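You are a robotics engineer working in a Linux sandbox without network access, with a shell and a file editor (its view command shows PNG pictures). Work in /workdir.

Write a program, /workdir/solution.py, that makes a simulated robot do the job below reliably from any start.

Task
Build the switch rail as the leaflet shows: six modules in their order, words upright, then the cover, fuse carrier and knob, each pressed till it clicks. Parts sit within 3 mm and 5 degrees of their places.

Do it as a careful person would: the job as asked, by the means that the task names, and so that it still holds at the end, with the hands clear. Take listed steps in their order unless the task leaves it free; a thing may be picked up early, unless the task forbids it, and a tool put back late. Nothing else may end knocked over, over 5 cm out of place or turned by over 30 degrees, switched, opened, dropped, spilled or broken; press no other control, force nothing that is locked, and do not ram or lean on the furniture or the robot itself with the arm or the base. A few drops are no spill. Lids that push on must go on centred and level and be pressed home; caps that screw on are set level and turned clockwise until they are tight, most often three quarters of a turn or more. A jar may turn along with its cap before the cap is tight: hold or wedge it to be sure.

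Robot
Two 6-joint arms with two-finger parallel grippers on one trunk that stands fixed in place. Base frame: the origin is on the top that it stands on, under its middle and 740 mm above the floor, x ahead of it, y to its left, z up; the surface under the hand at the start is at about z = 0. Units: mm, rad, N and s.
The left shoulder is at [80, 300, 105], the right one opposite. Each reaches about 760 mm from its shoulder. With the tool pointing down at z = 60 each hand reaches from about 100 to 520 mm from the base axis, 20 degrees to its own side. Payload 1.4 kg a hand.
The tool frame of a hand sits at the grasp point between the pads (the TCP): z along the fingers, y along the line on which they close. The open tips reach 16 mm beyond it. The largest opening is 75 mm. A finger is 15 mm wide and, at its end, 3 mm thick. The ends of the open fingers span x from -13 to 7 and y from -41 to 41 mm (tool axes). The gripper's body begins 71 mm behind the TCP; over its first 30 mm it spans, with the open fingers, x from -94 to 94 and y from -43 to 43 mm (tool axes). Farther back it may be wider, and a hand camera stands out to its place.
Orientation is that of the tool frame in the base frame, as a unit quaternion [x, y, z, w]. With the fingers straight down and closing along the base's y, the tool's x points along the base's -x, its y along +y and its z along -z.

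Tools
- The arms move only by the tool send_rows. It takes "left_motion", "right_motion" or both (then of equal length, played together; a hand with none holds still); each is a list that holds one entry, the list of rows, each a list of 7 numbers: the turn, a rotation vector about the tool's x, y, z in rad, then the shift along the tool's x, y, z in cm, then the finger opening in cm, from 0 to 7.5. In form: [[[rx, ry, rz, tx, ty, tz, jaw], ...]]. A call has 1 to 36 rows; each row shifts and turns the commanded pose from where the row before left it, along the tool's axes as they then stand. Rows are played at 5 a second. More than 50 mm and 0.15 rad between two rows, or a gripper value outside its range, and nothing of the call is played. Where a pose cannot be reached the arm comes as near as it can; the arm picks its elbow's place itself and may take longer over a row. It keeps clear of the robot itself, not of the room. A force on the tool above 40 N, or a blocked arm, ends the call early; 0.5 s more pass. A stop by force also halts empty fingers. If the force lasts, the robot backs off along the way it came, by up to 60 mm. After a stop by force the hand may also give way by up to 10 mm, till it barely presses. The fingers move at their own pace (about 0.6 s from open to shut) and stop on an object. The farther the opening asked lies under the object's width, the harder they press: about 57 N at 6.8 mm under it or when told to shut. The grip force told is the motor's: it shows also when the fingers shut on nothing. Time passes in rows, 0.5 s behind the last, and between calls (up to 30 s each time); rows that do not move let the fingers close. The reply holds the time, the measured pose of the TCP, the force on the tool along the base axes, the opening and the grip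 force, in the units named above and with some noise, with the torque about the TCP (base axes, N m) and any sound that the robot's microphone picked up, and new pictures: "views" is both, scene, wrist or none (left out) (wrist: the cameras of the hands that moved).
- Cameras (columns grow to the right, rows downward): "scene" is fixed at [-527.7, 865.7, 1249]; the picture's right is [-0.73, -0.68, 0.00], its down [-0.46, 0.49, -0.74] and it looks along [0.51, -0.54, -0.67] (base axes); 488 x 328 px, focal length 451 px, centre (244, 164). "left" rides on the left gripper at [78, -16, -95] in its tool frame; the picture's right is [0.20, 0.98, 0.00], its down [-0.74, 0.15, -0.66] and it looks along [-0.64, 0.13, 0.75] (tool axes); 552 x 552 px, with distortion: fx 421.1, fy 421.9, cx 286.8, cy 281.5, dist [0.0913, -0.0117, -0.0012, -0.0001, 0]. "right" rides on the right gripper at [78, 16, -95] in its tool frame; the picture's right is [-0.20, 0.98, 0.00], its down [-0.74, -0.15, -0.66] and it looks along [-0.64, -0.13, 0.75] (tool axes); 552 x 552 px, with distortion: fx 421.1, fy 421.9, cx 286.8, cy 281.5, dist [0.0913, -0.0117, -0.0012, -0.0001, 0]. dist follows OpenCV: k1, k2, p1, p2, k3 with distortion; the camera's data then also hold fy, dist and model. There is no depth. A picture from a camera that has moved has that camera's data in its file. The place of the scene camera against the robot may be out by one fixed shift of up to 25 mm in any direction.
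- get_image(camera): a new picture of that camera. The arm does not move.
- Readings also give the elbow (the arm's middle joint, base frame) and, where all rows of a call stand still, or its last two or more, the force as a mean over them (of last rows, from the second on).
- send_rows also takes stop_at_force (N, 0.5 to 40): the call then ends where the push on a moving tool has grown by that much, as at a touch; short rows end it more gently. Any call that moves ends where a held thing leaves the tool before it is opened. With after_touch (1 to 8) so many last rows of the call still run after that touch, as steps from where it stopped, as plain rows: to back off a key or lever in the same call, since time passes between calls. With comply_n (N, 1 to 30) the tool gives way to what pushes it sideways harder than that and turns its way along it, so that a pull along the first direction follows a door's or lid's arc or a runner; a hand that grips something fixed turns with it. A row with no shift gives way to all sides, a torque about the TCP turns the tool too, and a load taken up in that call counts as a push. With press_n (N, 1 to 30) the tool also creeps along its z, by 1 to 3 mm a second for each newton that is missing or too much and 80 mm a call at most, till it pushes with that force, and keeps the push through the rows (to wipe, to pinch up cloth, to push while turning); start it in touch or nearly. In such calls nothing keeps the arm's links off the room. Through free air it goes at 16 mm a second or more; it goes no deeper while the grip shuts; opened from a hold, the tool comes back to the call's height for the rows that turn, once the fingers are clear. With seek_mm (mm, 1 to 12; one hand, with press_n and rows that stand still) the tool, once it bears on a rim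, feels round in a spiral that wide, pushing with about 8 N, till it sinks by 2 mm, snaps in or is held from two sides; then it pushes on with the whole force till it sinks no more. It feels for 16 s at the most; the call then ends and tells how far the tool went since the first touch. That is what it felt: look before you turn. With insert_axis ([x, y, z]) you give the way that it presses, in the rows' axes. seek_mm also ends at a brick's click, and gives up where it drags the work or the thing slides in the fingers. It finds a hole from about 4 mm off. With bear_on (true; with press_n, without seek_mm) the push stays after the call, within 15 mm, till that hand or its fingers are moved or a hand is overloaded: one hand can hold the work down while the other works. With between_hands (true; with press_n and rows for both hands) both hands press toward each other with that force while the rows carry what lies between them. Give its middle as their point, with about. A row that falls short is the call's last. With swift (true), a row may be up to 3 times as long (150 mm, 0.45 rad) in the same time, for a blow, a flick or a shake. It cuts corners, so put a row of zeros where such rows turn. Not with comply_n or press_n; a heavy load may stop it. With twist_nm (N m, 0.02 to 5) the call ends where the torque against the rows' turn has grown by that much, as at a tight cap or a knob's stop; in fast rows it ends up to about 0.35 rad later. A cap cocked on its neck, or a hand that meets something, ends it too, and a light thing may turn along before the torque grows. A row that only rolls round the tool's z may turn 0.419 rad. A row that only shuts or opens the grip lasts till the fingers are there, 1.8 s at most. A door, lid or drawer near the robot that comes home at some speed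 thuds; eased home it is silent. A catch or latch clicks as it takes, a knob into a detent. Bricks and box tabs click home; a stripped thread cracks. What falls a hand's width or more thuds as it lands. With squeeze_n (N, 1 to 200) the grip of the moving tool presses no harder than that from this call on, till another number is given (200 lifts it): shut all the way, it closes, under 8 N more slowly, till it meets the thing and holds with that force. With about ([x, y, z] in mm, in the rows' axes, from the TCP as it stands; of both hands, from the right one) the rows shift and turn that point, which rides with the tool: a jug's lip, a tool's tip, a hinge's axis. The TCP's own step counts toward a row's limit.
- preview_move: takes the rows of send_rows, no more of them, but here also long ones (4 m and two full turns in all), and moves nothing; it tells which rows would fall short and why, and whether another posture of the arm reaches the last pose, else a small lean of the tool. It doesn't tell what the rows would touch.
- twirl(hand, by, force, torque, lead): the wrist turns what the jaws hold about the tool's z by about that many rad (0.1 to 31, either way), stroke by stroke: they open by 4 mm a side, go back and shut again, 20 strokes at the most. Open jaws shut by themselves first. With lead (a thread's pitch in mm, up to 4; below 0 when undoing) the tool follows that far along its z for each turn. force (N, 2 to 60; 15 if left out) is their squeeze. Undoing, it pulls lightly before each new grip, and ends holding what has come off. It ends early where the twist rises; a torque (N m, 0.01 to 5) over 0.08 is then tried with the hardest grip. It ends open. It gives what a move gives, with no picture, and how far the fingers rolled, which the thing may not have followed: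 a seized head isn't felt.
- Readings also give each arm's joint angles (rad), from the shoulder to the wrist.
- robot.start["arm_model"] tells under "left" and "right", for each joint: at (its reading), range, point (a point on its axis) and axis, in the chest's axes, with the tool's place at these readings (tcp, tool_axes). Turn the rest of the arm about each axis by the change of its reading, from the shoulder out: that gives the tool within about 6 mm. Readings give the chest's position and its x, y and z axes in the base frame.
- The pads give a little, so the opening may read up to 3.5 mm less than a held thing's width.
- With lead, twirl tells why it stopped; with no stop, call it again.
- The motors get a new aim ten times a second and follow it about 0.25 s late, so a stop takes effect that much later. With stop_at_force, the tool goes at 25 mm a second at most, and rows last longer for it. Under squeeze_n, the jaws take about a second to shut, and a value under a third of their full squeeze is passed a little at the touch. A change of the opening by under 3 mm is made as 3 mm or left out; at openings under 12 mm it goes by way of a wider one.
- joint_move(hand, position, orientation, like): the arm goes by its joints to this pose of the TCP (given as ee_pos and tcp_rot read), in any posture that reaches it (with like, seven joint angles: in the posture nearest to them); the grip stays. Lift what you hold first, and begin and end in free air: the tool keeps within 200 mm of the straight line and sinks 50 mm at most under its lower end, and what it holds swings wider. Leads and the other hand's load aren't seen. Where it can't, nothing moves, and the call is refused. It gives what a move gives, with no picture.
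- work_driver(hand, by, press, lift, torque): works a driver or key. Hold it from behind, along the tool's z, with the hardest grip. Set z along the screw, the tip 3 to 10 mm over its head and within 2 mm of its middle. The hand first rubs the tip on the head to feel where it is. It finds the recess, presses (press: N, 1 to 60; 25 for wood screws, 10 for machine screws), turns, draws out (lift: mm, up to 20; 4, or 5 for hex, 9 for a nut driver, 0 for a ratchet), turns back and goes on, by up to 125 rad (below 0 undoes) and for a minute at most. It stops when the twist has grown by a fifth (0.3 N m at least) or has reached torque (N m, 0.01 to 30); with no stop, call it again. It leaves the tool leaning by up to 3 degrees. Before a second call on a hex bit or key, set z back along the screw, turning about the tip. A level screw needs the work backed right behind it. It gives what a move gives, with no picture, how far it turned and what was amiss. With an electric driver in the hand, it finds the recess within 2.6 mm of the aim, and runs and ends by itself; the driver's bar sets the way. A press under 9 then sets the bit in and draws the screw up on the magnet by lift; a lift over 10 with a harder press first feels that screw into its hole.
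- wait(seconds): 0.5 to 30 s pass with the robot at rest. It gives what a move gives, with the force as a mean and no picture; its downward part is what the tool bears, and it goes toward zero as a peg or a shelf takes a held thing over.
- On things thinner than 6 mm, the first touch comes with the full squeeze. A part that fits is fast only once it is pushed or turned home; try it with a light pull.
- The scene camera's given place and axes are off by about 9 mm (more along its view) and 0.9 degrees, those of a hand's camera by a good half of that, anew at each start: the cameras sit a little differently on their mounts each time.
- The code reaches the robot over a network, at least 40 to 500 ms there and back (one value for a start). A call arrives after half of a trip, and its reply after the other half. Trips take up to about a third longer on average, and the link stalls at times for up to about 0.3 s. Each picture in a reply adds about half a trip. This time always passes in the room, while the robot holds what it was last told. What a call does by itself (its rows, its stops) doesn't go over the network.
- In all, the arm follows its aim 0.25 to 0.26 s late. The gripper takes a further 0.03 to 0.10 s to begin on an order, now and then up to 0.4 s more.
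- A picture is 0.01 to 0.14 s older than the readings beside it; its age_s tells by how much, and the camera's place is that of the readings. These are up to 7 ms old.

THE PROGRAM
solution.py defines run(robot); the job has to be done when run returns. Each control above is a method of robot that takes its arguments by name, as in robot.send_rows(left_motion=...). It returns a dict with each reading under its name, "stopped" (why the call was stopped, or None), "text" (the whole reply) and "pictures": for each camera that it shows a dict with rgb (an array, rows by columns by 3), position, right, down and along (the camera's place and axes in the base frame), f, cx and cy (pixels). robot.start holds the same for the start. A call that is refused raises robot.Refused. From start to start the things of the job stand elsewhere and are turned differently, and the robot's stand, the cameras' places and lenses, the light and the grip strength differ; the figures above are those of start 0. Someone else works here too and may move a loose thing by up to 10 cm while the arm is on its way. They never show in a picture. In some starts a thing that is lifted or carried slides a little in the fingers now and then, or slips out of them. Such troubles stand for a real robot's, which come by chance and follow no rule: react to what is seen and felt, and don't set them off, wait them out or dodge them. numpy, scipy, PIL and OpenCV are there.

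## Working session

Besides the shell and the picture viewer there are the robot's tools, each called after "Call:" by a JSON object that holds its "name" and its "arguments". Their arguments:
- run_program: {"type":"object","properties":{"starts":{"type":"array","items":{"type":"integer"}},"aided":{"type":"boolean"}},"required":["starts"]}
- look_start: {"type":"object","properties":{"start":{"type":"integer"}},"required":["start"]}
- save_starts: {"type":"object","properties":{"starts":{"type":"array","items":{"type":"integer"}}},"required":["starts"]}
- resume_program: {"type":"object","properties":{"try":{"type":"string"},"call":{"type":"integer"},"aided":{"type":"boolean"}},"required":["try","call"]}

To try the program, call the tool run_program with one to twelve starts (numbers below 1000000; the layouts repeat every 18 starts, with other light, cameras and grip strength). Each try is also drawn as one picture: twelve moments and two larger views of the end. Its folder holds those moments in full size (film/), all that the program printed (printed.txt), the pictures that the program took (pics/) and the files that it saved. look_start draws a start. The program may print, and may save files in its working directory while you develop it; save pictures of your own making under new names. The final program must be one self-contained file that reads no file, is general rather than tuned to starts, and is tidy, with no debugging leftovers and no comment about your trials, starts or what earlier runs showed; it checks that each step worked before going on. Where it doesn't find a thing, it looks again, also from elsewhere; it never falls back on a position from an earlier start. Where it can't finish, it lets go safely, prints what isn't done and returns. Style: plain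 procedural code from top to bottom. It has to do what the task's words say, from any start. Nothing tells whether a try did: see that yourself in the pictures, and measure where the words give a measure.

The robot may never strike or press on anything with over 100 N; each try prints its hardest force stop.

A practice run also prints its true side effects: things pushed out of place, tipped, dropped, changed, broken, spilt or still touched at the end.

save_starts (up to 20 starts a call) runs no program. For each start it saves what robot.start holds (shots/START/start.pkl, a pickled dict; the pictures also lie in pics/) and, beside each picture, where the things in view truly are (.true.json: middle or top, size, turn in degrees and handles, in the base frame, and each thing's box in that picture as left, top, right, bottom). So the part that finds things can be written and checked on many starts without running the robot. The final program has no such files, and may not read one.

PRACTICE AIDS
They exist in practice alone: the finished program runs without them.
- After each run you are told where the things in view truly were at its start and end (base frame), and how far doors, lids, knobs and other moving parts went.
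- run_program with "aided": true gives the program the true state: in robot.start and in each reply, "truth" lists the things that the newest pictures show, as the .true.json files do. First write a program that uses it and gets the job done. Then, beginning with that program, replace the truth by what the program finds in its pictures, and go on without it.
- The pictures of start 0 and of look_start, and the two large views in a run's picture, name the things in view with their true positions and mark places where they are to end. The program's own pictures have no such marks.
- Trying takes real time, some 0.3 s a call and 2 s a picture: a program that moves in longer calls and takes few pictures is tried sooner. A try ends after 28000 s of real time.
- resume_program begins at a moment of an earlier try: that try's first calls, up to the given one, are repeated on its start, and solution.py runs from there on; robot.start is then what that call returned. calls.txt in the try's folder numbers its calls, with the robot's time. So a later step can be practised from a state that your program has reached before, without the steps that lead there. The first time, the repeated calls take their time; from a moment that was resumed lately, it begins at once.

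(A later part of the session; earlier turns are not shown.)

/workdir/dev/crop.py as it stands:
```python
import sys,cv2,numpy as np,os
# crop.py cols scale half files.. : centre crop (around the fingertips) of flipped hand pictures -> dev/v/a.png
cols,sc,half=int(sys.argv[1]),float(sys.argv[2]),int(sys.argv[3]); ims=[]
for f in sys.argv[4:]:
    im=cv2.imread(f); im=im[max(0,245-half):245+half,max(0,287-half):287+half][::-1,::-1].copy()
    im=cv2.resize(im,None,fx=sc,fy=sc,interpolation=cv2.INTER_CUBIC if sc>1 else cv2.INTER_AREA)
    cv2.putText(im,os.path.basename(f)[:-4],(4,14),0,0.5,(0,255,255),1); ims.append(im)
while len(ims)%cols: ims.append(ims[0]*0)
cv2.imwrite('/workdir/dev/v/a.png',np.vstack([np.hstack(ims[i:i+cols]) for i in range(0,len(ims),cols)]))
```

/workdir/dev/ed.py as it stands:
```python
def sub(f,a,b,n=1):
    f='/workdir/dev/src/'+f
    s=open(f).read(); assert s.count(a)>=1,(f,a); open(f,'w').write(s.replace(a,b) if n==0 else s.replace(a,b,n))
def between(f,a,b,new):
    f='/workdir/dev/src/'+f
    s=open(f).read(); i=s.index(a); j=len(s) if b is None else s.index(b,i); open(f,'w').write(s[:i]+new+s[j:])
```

```bash
cd /workdir/dev && sed -i "s#f='/workdir/dev/src/'+f#f='/workdir/dev/src/'+f.replace('src/','')#" ed.py && python3 lg.py 029_start37 029_start40 | cut -c1-260
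```

```text
##### 029_start37
white l w46 t30 (200,-221) c0.6; [unsettled -0.49  1.1  -1.54  0.3]
    closed 44.6 [ 2.01  0.01  0.62 -0.09  0.37 -0.16]
white l w32 t0 (307,270)>seat c0.0; p(-1.1,-0.8,15.1)s10.8 snap17 d-0.4 | t397.1
red r w46 t15 (335,-251) c0.1; 
    t426 None stopped in row 29 (right hand): the held thing left the tool; the commanded pose is now the measured one [0.1, 0.1, 0.1]

    Trying again: the right hand did not get there (stopped in row 29 (right hand): the held thing left the tool; the commanded pose is now the measured o
red r w32 t0 (277,-252)>seat c0.0; 
    word 3.48 11.89 slant 0.84

    Trying again: the red oven module lies the other way round.
red r w46 t8 (277,-253) c0.0; red l w32 t0 (112,104)>seat c0.2; 
    52 t484 l red ov track sure=0.00 shown=1.00 moved=[0.0 0.0 0.0 0.0 0.0 0.0]

    Trying again: the red oven module is not where it was.
red r w32 t0 (56,146)>seat c1.4; 
    word 3.78 11.11 slant 0.83

    Trying again: the red oven module lies the other way round.
red r w46 t15 (58,150) c0.4; [short:the arm would meet the robot's body; short by 8.0 mm and 0.0][short:the arm would meet the robot's body; short by 12.0 mm and 0.][short:the arm would meet the robot's body; short by 11.0 mm and 0.][short:the arm would meet t
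    Trying again: the right hand does not get there.
red l w32 t0 (59,150)>seat c4.7; p(1.1,0.4,15.2)s9.5 snap21 d-0.4 | t593.2
blue l w46 t45 (392,174) c0.6; 
    t613 None stopped in row 4 (left hand): the held thing left the tool; the commanded pose is now the measured one [-1.0, 0.2, -0.7]

    Trying again: the blue fridge module did not come along.

    t613 None stopped in row 1 (left hand): the held thing left the tool; the commanded pose is now the measured one [0.1, -0.6, -0.1]

    Trying again: no way to take the blue fridge module where it lies.

    Trying again: no way to take the blue fridge module where it lies.

    Trying again: no way to take the blue fridge module where it lies.

    Trying again: no way to take the blue fridge module where it lies.

    Trying again: no way to take the blue fridge module where it lies.

    Trying again: no way to take the blue fridge module where it lies.

    == setbacks 12 cpu 107 wall 605
##### 029_start40
white r w32 t0 (176,-85)>seat c0.1; 
    22 t259 r white  track sure=0.02 shown=0.80 moved=[29.8 14.0 -0.4 -0.0 0.0 -0.9]

    Trying again: the white fuse module is not where it was.
white r w46 t23 (105,-83) c0.9; white r w32 t0 (154,118)>seat c0.1; 
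    36 t340 r white  steady edges=0.50 moved=[0.0 -0.0 -0.0 -0.0 0.0 0.0] w=31.30
p(1.1,0.5,13.2)s7.6 snap20 d-2.8 | t354.1
red r w46 t0 (278,-345) c0.4; red r w46 t37 (242,-421) c0.5; red r w32 t0 (230,-434)>seat c0.0; p(-0.3,-0.9,17.3)s8.0 snap21 d-1.1 | t450.2
blue r w46 t7 (350,-209) c0.1; blue r w46 t45 (386,-90) c0.5; blue r w32 t0 (379,-103)>seat c0.0; 
    closed 30.9 [-0.5   1.05 -3.45  0.01 -0.05  0.11]
p(-0.2,-0.5,15.5)s9.1 snap22 d-0.6 | t537.1
green r w46 t37 (353,-345) c0.7; green r w32 t0 (276,-357)>seat c0.0; p(-0.4,-0.5,15.3)s9.3 snap22 d-1.2 | t612.3
yellow l w46 t0 (236,203) c0.0; yellow r w46 t45 (240,199) c0.5; 
    98 t672 r yellow track sure=0.35 shown=1.00 moved=[3.0 12.8 1.9 -0.9 1.1 3.7]

    Trying again: the yellow hood module is not where it was.
yellow r w46 t45 (235,201) c0.8; 
    101 t708 r yellow track sure=0.53 shown=1.00 moved=[17.7 15.0 -0.8 0.7 1.3 6.8]

    103 t711 r yellow track sure=0.40 shown=1.00 moved=[-0.3 6.6 3.1 0.5 0.7 12.1]

    Trying again: the yellow hood module is not where it was.
yellow r w46 t37 (238,201) c0.2; [unsettled -0.65 -1.33 -1.59 -0.1]
    closed 45.1 [ 2.22 -0.22  0.44  0.11  0.2   0.18]

    109 t779 r yellow load edges=0.93 e0=0.81 e1=0.93 paints=0.91 moved=[-0.3 0.1 -1.1 0.1 -2.6 -0.0] w=45.10
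yellow r w32 t0 (386,-44)>seat c0.1; p(-0.6,-0.7,17.2)s9.3 snap20 d-0.9 | t827.1
grey l w46 t37 (354,88) c0.5; grey r w32 t0 (384,-105)>seat c0.0; 
    closed 30.9 [-1.32 -2.2  -2.5   0.21 -0.05  0.23]
p(-0.1,0.2,15.3)s10.9 snap16 d-0.7 | t901.8
cover r w58 t0 (425,-298)>seat c0.1; 
    Trying again: the cover is not where it was.
cover r w58 t0 (429,-302)>seat c0.2; 
    Trying again: the cover is not where it was.
cover r w58 t0 (426,-303)>seat c0.4; 
    Trying again: the cover is not where it was.
cover r w58 t0 (427,-302)>seat c0.4; 
    Trying again: the cover is not where it was.
cover r w58 t0 (426,-301)>seat c0.7; 
    Trying again: the cover is not where it was.
cover r w58 t0 (428,-300)>seat c0.8; 
    Trying again: the cover is not where it was.
cover r w58 t0 (427,-305)>seat c1.0; 
    Trying again: the cover is not where it was.
cover r w58 t0 (429,-303)>seat c1.1; 
    Trying again: the cover is not where it was.
cover r w58 t0 (426,-302)>seat c1.3; 
    Trying again: the cover is not where it was.

    == setbacks 12 cpu 144 wall 988
```

```bash
cd /workdir/dev && python3 lg.py 029_start36 029_start44 029_start45 029_start46 | grep -v "^$" | sed 's/; the commanded pose is now the measured one//; s/p([^)]*)s[0-9.]* snap\([0-9]*\) d[-0-9.]* /ok\1/g' | cut -c1-230;  awk '/PLAN cover/{n++} n>=1&&n<3' ../runs/029_start40/log.txt | cut -c1-150
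```

```text
##### 029_start36
white r w32 t0 (455,-269)>seat c0.3; 
    22 t254 r white  track sure=0.10 shown=0.83 moved=[4.2 32.2 1.2 0.0 0.3 0.9]
    Trying again: the white fuse module is not where it was.
white r w28 t15 (472,-221) c0.6; white r w32 t0 (424,-286)>seat c0.0; ok19| t323.8
red r w46 t7 (469,-160) c0.0; red r w46 t45 (428,-193) c0.5; red r w32 t0 (426,-208)>seat c0.1; ok21| t415.4
blue l w46 t0 (283,229) c0.2; blue r w46 t45 (272,284) c0.7; 
    63 t465 r blue f track sure=0.37 shown=1.00 moved=[6.2 1.5 2.0 -0.2 0.8 -2.9]
    Trying again: the blue fridge module is not where it was.
blue r w46 t45 (280,286) c0.9; 
    67 t482 r blue f track sure=0.42 shown=1.00 moved=[5.2 9.7 1.3 1.7 1.4 12.6]
    Trying again: the blue fridge module is not where it was.
blue r w46 t37 (272,287) c0.4; 
    72 t519 r blue f track sure=0.35 shown=1.00 moved=[9.7 3.7 4.4 0.9 1.2 14.9]
    Trying again: the blue fridge module is not where it was.
blue r w46 t37 (270,284) c0.7; 
    75 t554 r blue f track sure=0.36 shown=1.00 moved=[16.2 7.2 3.1 0.9 0.7 9.7]
    Trying again: the blue fridge module is not where it was.
blue r w46 t45 (279,285) c1.2; 
    79 t571 r blue f track sure=0.46 shown=1.00 moved=[7.4 12.3 1.5 0.3 0.7 6.6]
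    80 t573 r blue f track sure=0.52 shown=1.00 moved=[-1.9 -4.9 1.9 0.6 1.3 -4.3]
    81 t575 r blue f track sure=0.49 shown=1.00 moved=[1.6 6.8 2.1 0.2 1.9 2.9]
    82 t581 r blue f track sure=0.22 shown=0.99 moved=[24.3 11.5 1.3 -1.0 -0.7 -21.7]
    Trying again: the blue fridge module is not where it was.
blue r w46 t37 (269,285) c1.0; 
    88 t619 r blue f track sure=0.55 shown=1.00 moved=[7.8 3.7 2.6 0.2 0.8 -1.7]
    89 t634 r blue f load edges=0.97 e0=0.54 e1=0.97 paints=0.93 moved=[4.9 0.1 -6.6 -0.8 0.5 -1.1] w=45.10
    put [-0.09  0.43  6.5   0.44  0.03 -0.04] [-1.6, 1.3, 2.3]
blue r w32 t0 (337,-391)>seat c0.0; ok18| t681.4
green r w46 t37 (229,-111) c2.5; green r w32 t0 (276,-387)>seat c0.0; ok18| t753.8
yellow l w46 t0 (235,141) c0.0; yellow r w46 t45 (264,120) c0.6; [unsettled -0.23 -0.91 -0.87 -0.3]
    124 t823 r yellow load edges=0.98 e0=0.69 e1=0.98 paints=0.88 moved=[1.6 -0.0 -3.4 0.1 -1.0 0.1] w=45.10
yellow r w32 t0 (183,92)>seat c0.2; ok22| t871.6
grey r w46 t45 (423,230) c0.5; [unsettled  1.11  0.32  1.43  0.2]grey r w32 t0 (426,-208)>seat c0.1; ok22
    150 t944 r grey d seat edges=0.50 off=[-0.0 -0.0 0.1 0.1 0.0 0.0]
| t943.5
cover r w58 t0 (379,10)>seat c1.7; 
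    Trying again: the right hand met something.
cover r w58 t0 (380,11)>seat c3.2; 
    Trying again: the right hand met something.
cover r w58 t0 (380,10)>seat c4.7; 
    Trying again: the right hand met something.
cover l w5 t10 (381,10) c1.0; cover r w58 t0 (231,104)>seat c0.1; p(-0.1,0.5,0.4)s-0.8 snap18 d-3.3 
    t1053 pop  [-0.1, -0.8, 0.0]
snap-0 | t1054.6
fuse r w27 t0 (465,-367)>seat c0.3; ok20| t1090.5
knob r w27 t0 (204,-42)>seat c0.0; ok19| t1121.5
    All nine parts are fitted.
    == setbacks 9 cpu 195 wall 1099
##### 029_start44
    ==  carton [27.2 14.1 -0.5]
white r w32 t0 (464,-269)>seat c0.1; 
    26 t285 r white  steady edges=0.47 moved=[0.1 0.0 0.0 0.0 -0.0 0.0] w=31.20
ok20| t300.3
red r w46 t7 (171,-33) c0.2; red l w46 t45 (129,-107) c0.6; 
    39 t372 l red ov load edges=0.98 e0=0.70 e1=0.98 paints=0.89 moved=[3.8 0.0 -6.2 -0.0 -0.6 0.8] w=45.20
red l w32 t0 (288,223)>seat c0.0; ok20| t422.6
blue r w46 t37 (148,216) c4.3; [short:the arm would meet the robot's body; short by 5.0 mm and 0.0][short:the arm would meet the robot's body; short by 7.0 mm and 0.0][short:the arm would meet the robot's body; short by 8.0 mm and
    Trying again: the right hand does not get there.
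blue r w46 t37 (145,217) c7.2; [short:the arm would meet the robot's body; short by 12.0 mm and 0.][short:the arm would meet the robot's body; short by 6.0 mm and 0.0][short:the arm would meet the robot's body; short by 5.0 mm and
    Trying again: the right hand does not get there.
blue r w46 t37 (148,216) c7.6; [short:the arm would meet the robot's body; short by 5.0 mm and 0.0][short:the arm would meet the robot's body; short by 9.0 mm and 0.0][short:the arm would meet the robot's body; short by 8.0 mm and
    Trying again: the right hand does not get there.
blue r w46 t37 (148,216) c9.1; [short:the arm would meet the robot's body; short by 4.0 mm and 0.0][short:the arm would meet the robot's body; short by 7.0 mm and 0.0][short:the arm would meet the robot's body; short by 7.0 mm and
    Trying again: the right hand does not get there.
blue r w38.3 t31 (146,217) c4.4; [unsettled  0.63  0.85  1.69  0.4][unsettled -1.   -0.91 -1.25 -0.0]
    63 t534 r blue f load edges=0.74 e0=0.35 e1=0.65 paints=0.97 moved=[3.0 0.1 -2.1 0.3 0.8 -0.1] w=38.00
blue l w46 t45 (320,147) c0.5; blue l w32 t0 (289,225)>seat c0.0; ok20| t626.5
green r w46 t0 (375,-205) c0.0; green r w46 t45 (424,-220) c0.5; 
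    86 t679 r green  track sure=0.37 shown=1.00 moved=[0.9 0.7 -0.7 0.1 0.6 0.7]
    Trying again: the green washer module is not where it was.
green r w46 t37 (423,-222) c0.2; green r w32 t0 (425,-241)>seat c0.1; ok20| t765.5
yellow l w46 t8 (403,208) c0.0; [unsettled  1.07 -0.1   1.06  0.0]yellow r w46 t37 (392,215) c0.3; [unsettled  1.75  1.36  4.66  0.5]
    Trying again: the right hand does not get there.
yellow r w46 t45 (391,217) c1.8; 
    112 t842 r yellow track sure=0.30 shown=0.99 moved=[3.9 1.0 2.9 -1.2 -1.9 -23.3]
    Trying again: the yellow hood module is not where it was.
yellow r w46 t45 (391,214) c2.1; [unsettled -0.92  0.84  1.21  0.0]
    117 t884 r yellow track sure=0.44 shown=1.00 moved=[2.3 -1.1 3.7 -0.1 0.2 -0.3]
yellow r w32 t0 (427,-240)>seat c0.1; p(-0.2,-0.3,22.6)ok20| t954.5
grey l w46 t23 (464,54) c0.1; 
    133 t988 l grey d load edges=0.91 e0=0.44 e1=0.91 paints=0.78 moved=[0.2 0.2 3.2 1.1 0.0 1.4] w=45.20
grey l w46 t37 (386,173) c0.5; grey r w32 t0 (140,-94)>seat c0.1; ok18
    150 t1077 r grey d seat edges=0.50 off=[0.0 0.0 -0.4 -0.0 0.0 0.0]
| t1077.3
cover r w5 t10 (373,-17) c1.1; cover r w58 t0 (351,-300)>seat c0.0; p(0.6,-0.9,0.9)snap4 s-1.3 d-1.3 
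    t1137 pop  [0.8, 0.4, 1.1]
snap-1 | t1138.1
fuse r w16 t23 (137,-393) c2.6; fuse l w27 t0 (139,-89)>seat c0.1; p(-0.4,-0.2,6.9)p(-0.8,-0.0,6.2)s5.0 p(-0.4,-0.4,6.4)ok20| t1239.9
knob r w27 t0 (239,82)>seat c0.2; p(1.1,0.2,4.0)snap11 s-0.9 d-0.9 | t1294.4
    All nine parts are fitted.
    == setbacks 7 cpu 150 wall 1164
##### 029_start45
white l w46 t30 (164,-174) c0.2; white l w32 t0 (184,44)>seat c0.1; ok19| t362.8
red r w46 t37 (309,-334) c1.1; 
    42 t399 r red ov load edges=0.87 e0=0.50 e1=0.87 paints=0.94 moved=[0.7 -0.1 0.2 -1.2 0.3 2.5] w=45.00
red r w32 t0 (290,-314)>seat c0.0; p(-0.6,0.4,22.6)ok18| t458.2
blue l w46 t45 (312,362) c0.5; 
    54 t478 l blue f track sure=0.45 shown=1.00 moved=[0.2 2.3 -0.3 -0.2 1.4 1.5]
blue l w32 t0 (290,327)>seat c0.1; ok19| t549.2
green r w46 t37 (361,-173) c0.5; green r w32 t0 (395,-257)>seat c0.0; ok20| t639.6
yellow l w46 t0 (364,238) c0.0; yellow r w46 t45 (302,269) c0.5; 
    86 t699 r yellow track sure=0.51 shown=1.00 moved=[16.7 11.5 0.6 1.1 1.3 7.3]
    87 t702 r yellow track sure=0.47 shown=1.00 moved=[-1.9 -3.8 0.7 -0.1 0.6 -9.9]
    89 t713 r yellow track sure=0.54 shown=1.00 moved=[0.5 -0.1 5.4 0.4 0.9 1.2]
yellow r w32 t0 (351,-298)>seat c0.0; ok20| t783.8
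grey r w46 t0 (222,-106) c4.0; grey r w46 t37 (294,-294) c0.5; grey r w32 t0 (350,-299)>seat c0.0; ok22
    120 t902 r grey d seat edges=0.48 off=[-0.0 -0.0 0.3 0.1 -0.0 0.0]
| t901.6
cover l w58 t0 (408,44)>seat c1.2; p(-0.4,-0.3,0.2)s-0.3 snap16 d-3.1 | t955.9
fuse l w27 t0 (156,-32)>seat c0.6; ok18| t994.5
knob r w27 t0 (300,129)>seat c3.0; [unsettled -0.16  0.19 -1.84  0.2][unsettled -0.56  1.54 -1.31  0.7]
    144 t1049 r knob load edges=0.99 e0=0.51 e1=0.99 paints=0.70 moved=[-1.8 -0.2 3.5 0.9 -0.8 0.2] w=25.90
ok19| t1070.3
    All nine parts are fitted.
    == setbacks 0 cpu 121 wall 992
##### 029_start46
white r w32 t0 (234,-345)>seat c1.7; ok21| t274.8
red r w46 t15 (141,-458) c0.2; red r w46 t37 (216,-440) c0.5; red r w32 t0 (261,-419)>seat c0.0; p(-1.4,-0.2,21.8)ok21| t396.9
blue l w46 t23 (429,145) c0.1; blue r w46 t37 (415,215) c0.2; 
    59 t466 r blue f track sure=0.45 shown=1.00 moved=[0.4 15.8 -0.0 -0.3 0.6 4.9]
    60 t478 r blue f load edges=0.79 e0=0.46 e1=0.49 paints=0.86 moved=[8.6 -0.6 -12.7 -0.4 0.1 0.6] w=44.00
    put [ 0.51 -2.39 12.65 -0.22 -0.06 -0.38] [0.5, -0.3, 1.3]
blue r w32 t0 (378,-218)>seat c0.0; ok20| t524.4
green r w38.3 t8 (269,-262) c1.7; green r w46 t37 (293,-327) c0.5; green r w32 t0 (349,-331)>seat c0.0; p(-0.7,-0.8,22.0)ok20| t629.3
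yellow l w46 t0 (306,255) c0.1; 
    word 5.47 1.92 slant 0.53
yellow r w46 t45 (348,224) c0.5; 
    93 t681 r yellow track sure=0.49 shown=1.00 moved=[15.2 5.1 0.4 -0.1 -0.0 -2.3]
    95 t685 r yellow track sure=0.54 shown=1.00 moved=[6.6 4.6 1.2 -0.5 0.4 -1.5]
[unsettled -0.19  0.29  1.64  0.0]
    96 t692 r yellow track sure=0.40 shown=1.00 moved=[2.8 0.9 2.0 -0.9 1.1 -0.1]
    Trying again: the yellow hood module is not where it was.
yellow r w46 t37 (349,225) c0.2; 
    word 6.23 2.79 slant 0.93
yellow r w32 t0 (366,-210)>seat c0.0; p(-0.7,0.5,22.6)ok17| t805.8
grey l w46 t0 (141,184) c1.4; grey r w46 t37 (263,198) c0.2; 
    118 t858 r grey d track sure=0.55 shown=1.00 moved=[6.0 -0.3 4.3 -1.3 -0.8 0.6]
    119 t859 r grey d track sure=0.54 shown=1.00 moved=[1.2 -0.0 2.0 -3.5 -2.5 -1.0]
    122 t881 r grey d load edges=0.84 e0=0.50 e1=0.84 paints=0.99 moved=[2.0 -0.0 -2.9 0.3 0.5 -0.0] w=45.00
grey r w32 t0 (289,-347)>seat c0.0; ok20
    132 t930 r grey d seat edges=0.48 off=[-0.0 0.0 -0.1 -0.0 0.0 0.0]
| t930.0
cover r w58 t0 (362,-28)>seat c0.1; 
    Trying again: the cover is not where it was.
cover r w58 t0 (364,-28)>seat c0.4; p(-0.5,-0.7,1.5)s-0.3 snap18 d-2.7 | t984.7
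fuse r w27 t0 (195,-59)>seat c5.0; 
    Trying again: the right hand met something.
fuse r w16 t30 (199,-55) c4.1; fuse r w27 t0 (378,-152)>seat c0.0; ok20| t1072.5
knob r w27 t0 (153,46)>seat c0.1; [unsettled  0.4   1.92  0.79  0.3]
    closed 26.4 [-2.09 -0.1  -0.81  0.1  -0.34  0.18]
p(0.4,0.4,4.5)s-0.7 snap21 d-2.6 | t1112.5
    All nine parts are fitted.
    == setbacks 3 cpu 140 wall 1048
PLAN cover right 58 72 tilt 0 [ 424.99 -298.14] -> seat c0.1
135 t911 r cover track sure=0.95 shown=0.39 moved=[4.4 -4.1 -3.7 -0.1 0.1 -0.4]
136 t912 r cover track sure=0.96 shown=0.36 moved=[-0.1 0.3 -3.7 -0.1 0.2 0.0]
137 t916 r cover track sure=0.86 shown=0.26 moved=[1.1 1.2 -3.2 -0.3 -0.1 0.3]
Trying again: the cover is not where it was.
checkpoint sb4 t 916.1 cpu 120 wall 838
    cover fit 0.72 [ 426. -302.]
138 t929 r cover stock sure=0.96 shown=0.98 moved=[3.1 -0.4 -5.0 0.2 0.0 0.1]
PLAN cover right 58 72 tilt 0 [ 429.1  -302.44] -> seat c0.2
139 t940 r cover track sure=0.95 shown=0.35 moved=[1.6 0.6 -3.0 -0.2 0.1 0.1]
140 t942 r cover track sure=0.96 shown=0.36 moved=[0.2 0.5 -2.9 -0.1 0.1 0.1]
141 t945 r cover track sure=0.92 shown=0.26 moved=[1.0 -0.6 -2.6 0.2 -0.1 -0.3]
Trying again: the cover is not where it was.
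checkpoint sb5 t 945.2 cpu 123 wall 858
    cover fit 0.63 [ 426. -302.]
142 t956 r cover stock sure=0.95 shown=1.00 moved=[0.2 -0.8 -4.0 -0.2 0.3 -0.0]
```

```bash
cd /workdir/dev && R=../runs; python3 crop.py 4 1 140 $R/029_start36/tr/063*.jpg $R/029_start36/tr/067*.jpg $R/029_start36/tr/088*.jpg $R/029_start46/tr/059*.jpg $R/029_start46/tr/093*.jpg $R/029_start46/tr/118*.jpg $R/029_start40/tr/098*.jpg $R/029_start44/tr/112*.jpg $R/029_start45/tr/054*.jpg $R/029_start45/tr/086*.jpg $R/029_start44/tr/086*.jpg $R/029_start44/tr/038*.jpg; grep -A12 "^ 8[3-8] t" $R/029_start36/log.txt | head -12 | cut -c1-140; grep -B8 -A6 " pop " $R/029_start36/log.txt $R/029_start44/log.txt -h | cut -c1-140; grep -A16 "PLAN blue" $R/029_start37/log.txt | cut -c1-170
```

```text
 83 t597 l blue f spot sure=0.86 shown=1.00 at=[268.0 284.1 9.8] label=blue fridge module
 84 t601 l blue f stock sure=0.87 shown=1.00 moved=[0.9 0.4 -3.3 0.2 1.5 0.1]
PLAN blue fridge module right 46 60 tilt 37 [268.97 284.56] -> (array([ 335., -390.]), np.float64(1.0)) c1.0
 85 t615 r blue f track sure=0.69 shown=1.00 moved=[8.1 -0.5 6.5 0.8 0.1 -0.1]
 86 t616 r blue f track sure=0.79 shown=1.00 moved=[1.7 0.4 6.4 0.6 0.8 0.3]
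 87 t616 r grey d stock sure=0.60 shown=0.74 moved=[25.2 -5.8 2.1 0.2 -0.1 -2.8]
 88 t619 r blue f track sure=0.55 shown=1.00 moved=[7.8 3.7 2.6 0.2 0.8 -1.7]
    closed 45.1 [-0.21 -0.55 -0.4   0.16 -0.09  0.13]
 89 t634 r blue f load edges=0.97 e0=0.54 e1=0.97 paints=0.93 moved=[4.9 0.1 -6.6 -0.8 0.5 -1.1] w=45.10
    t639 None stopped in row 2 (right hand): the force on the tool changed by as much as was asked; the commanded pose now l [-1.6, 1.3, 2.3
    put [-0.09  0.43  6.5   0.44  0.03 -0.04] [-1.6, 1.3, 2.3]
 90 t642 r blue f track sure=0.85 shown=1.00 moved=[2.5 -1.8 0.6 0.2 0.4 -3.3]
163 t1041 r cover steady edges=0.90 moved=[-0.0 -0.0 -0.0 0.0 0.0 -0.0] w=57.00
164 t1041 r rail rail ag=0.85 moved=[-0.5 0.2 0.9 -0.1 -0.5 -0.1] part=[-1.1 1.2 36.6 -0.9 -0.1 -0.2]
165 t1042 r cover steady edges=0.89 moved=[0.0 -0.0 -0.0 0.0 0.0 -0.0] w=57.00
    probe [0. 0.] [-0.14  0.47  0.37] [0.25, 0.52, 0.98]
    slid [ 0.06  0.55 -0.83]
    t1052 snap  [1.9, 2.6, 18.0]
    pressed 20 [ 301.14 -142.02   59.34] [1.9, 2.6, 18.0]
    down [-0.13  0.82 -3.3   0.52  0.3   0.19]
    t1053 pop  [-0.1, -0.8, 0.0]
    t1055 snap  [0.0, 0.4, -0.4]
166 t1055 r rail rail ag=0.97 moved=[-0.0 0.8 -0.4 0.3 0.6 -0.1] part=[0.7 -0.3 1.3 1.1 -0.3 0.0]
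167 t1055 r cover seat edges=0.83 off=[0.0 0.0 0.2 0.0 -0.2 0.2]
checkpoint c6 t 1054.6 cpu 190 wall 1028
PLAN fuse carrier right 27 41 tilt 0 [ 465.35 -366.97] -> seat c0.3
168 t1062 r fuse c track sure=0.98 shown=1.00 moved=[-1.5 -1.4 -2.7 -0.1 -0.0 -0.8]
--
159 t1124 r cover load edges=0.84 e0=0.84 e1=0.81 paints=0.95 moved=[-0.3 -0.1 -0.3 0.0 -0.0 -0.1] w=57.00
160 t1126 r cover steady edges=0.83 moved=[-0.0 0.0 -0.0 -0.0 -0.0 -0.0] w=57.00
161 t1126 r rail rail ag=0.89 moved=[-1.8 -0.1 0.7 0.2 -0.5 0.2] part=[0.4 3.1 37.2 -0.1 0.6 179.3]
162 t1128 r cover steady edges=0.84 moved=[-0.0 0.0 -0.0 -0.0 -0.0 -0.0] w=57.00
    probe [0. 0.] [ 0.58 -0.88  0.92] [0.13, 0.03, 0.61]
    t1135 snap  [0.9, 0.2, 3.7]
    slid [ 0.37 -0.86 -1.29]
    down [-0.37  0.86 -1.29  0.12  0.11  0.17]
    t1137 pop  [0.8, 0.4, 1.1]
    t1138 snap  [0.1, 0.0, -0.8]
163 t1138 r rail rail ag=0.93 moved=[-1.9 0.6 2.1 -0.3 -0.4 0.4] part=[0.6 0.1 -1.4 0.8 -0.2 179.8]
164 t1138 r cover seat edges=0.85 off=[-0.0 0.1 -0.7 -0.0 0.1 0.1]
checkpoint c6 t 1138.1 cpu 141 wall 1020
PLAN fuse carrier right 16 30 tilt 23 [ 136.52 -393.49] -> (array([140., -90.]), np.float64(1.0)) c2.6
165 t1150 r fuse c track sure=0.95 shown=1.00 moved=[0.2 2.0 0.9 0.2 0.3 -0.1]
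PLAN blue fridge module left 46 60 tilt 45 [392.3  174.29] -> (array([395., 180.]), np.float64(1.0)) c0.6
 68 t600 l blue f track sure=0.87 shown=1.00 moved=[-2.0 1.4 -1.1 0.2 0.1 -0.4]
 69 t602 l blue f track sure=0.86 shown=1.00 moved=[0.4 0.9 -1.0 0.4 0.0 0.4]
 70 t606 l blue f track sure=0.74 shown=1.00 moved=[-0.8 -1.9 -1.0 0.3 0.0 0.1]
    closed 45.0 [ 0.71  0.16 -0.63  0.16  0.12 -0.22]
    t613 None stopped in row 4 (left hand): the held thing left the tool; the commanded pose is now the measured one [-1.0, 0.2, -0.7]
Trying again: the blue fridge module did not come along.
checkpoint sb6 t 612.6 cpu 92 wall 568
    t613 None stopped in row 1 (left hand): the held thing left the tool; the commanded pose is now the measured one [0.1, -0.6, -0.1]
 71 t623 l white  spot sure=0.89 shown=1.00 at=[345.1 226.5 33.6] label=blue fridge module
 72 t627 l blue f stock sure=0.93 shown=1.00 moved=[-1.3 0.1 0.4 0.3 0.0 -0.2]
Trying again: no way to take the blue fridge module where it lies.
checkpoint sb7 t 626.7 cpu 96 wall 582
Trying again: no way to take the blue fridge module where it lies.
checkpoint sb8 t 631.6 cpu 98 wall 586
Trying again: no way to take the blue fridge module where it lies.
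checkpoint sb9 t 636.2 cpu 100 wall 592
```

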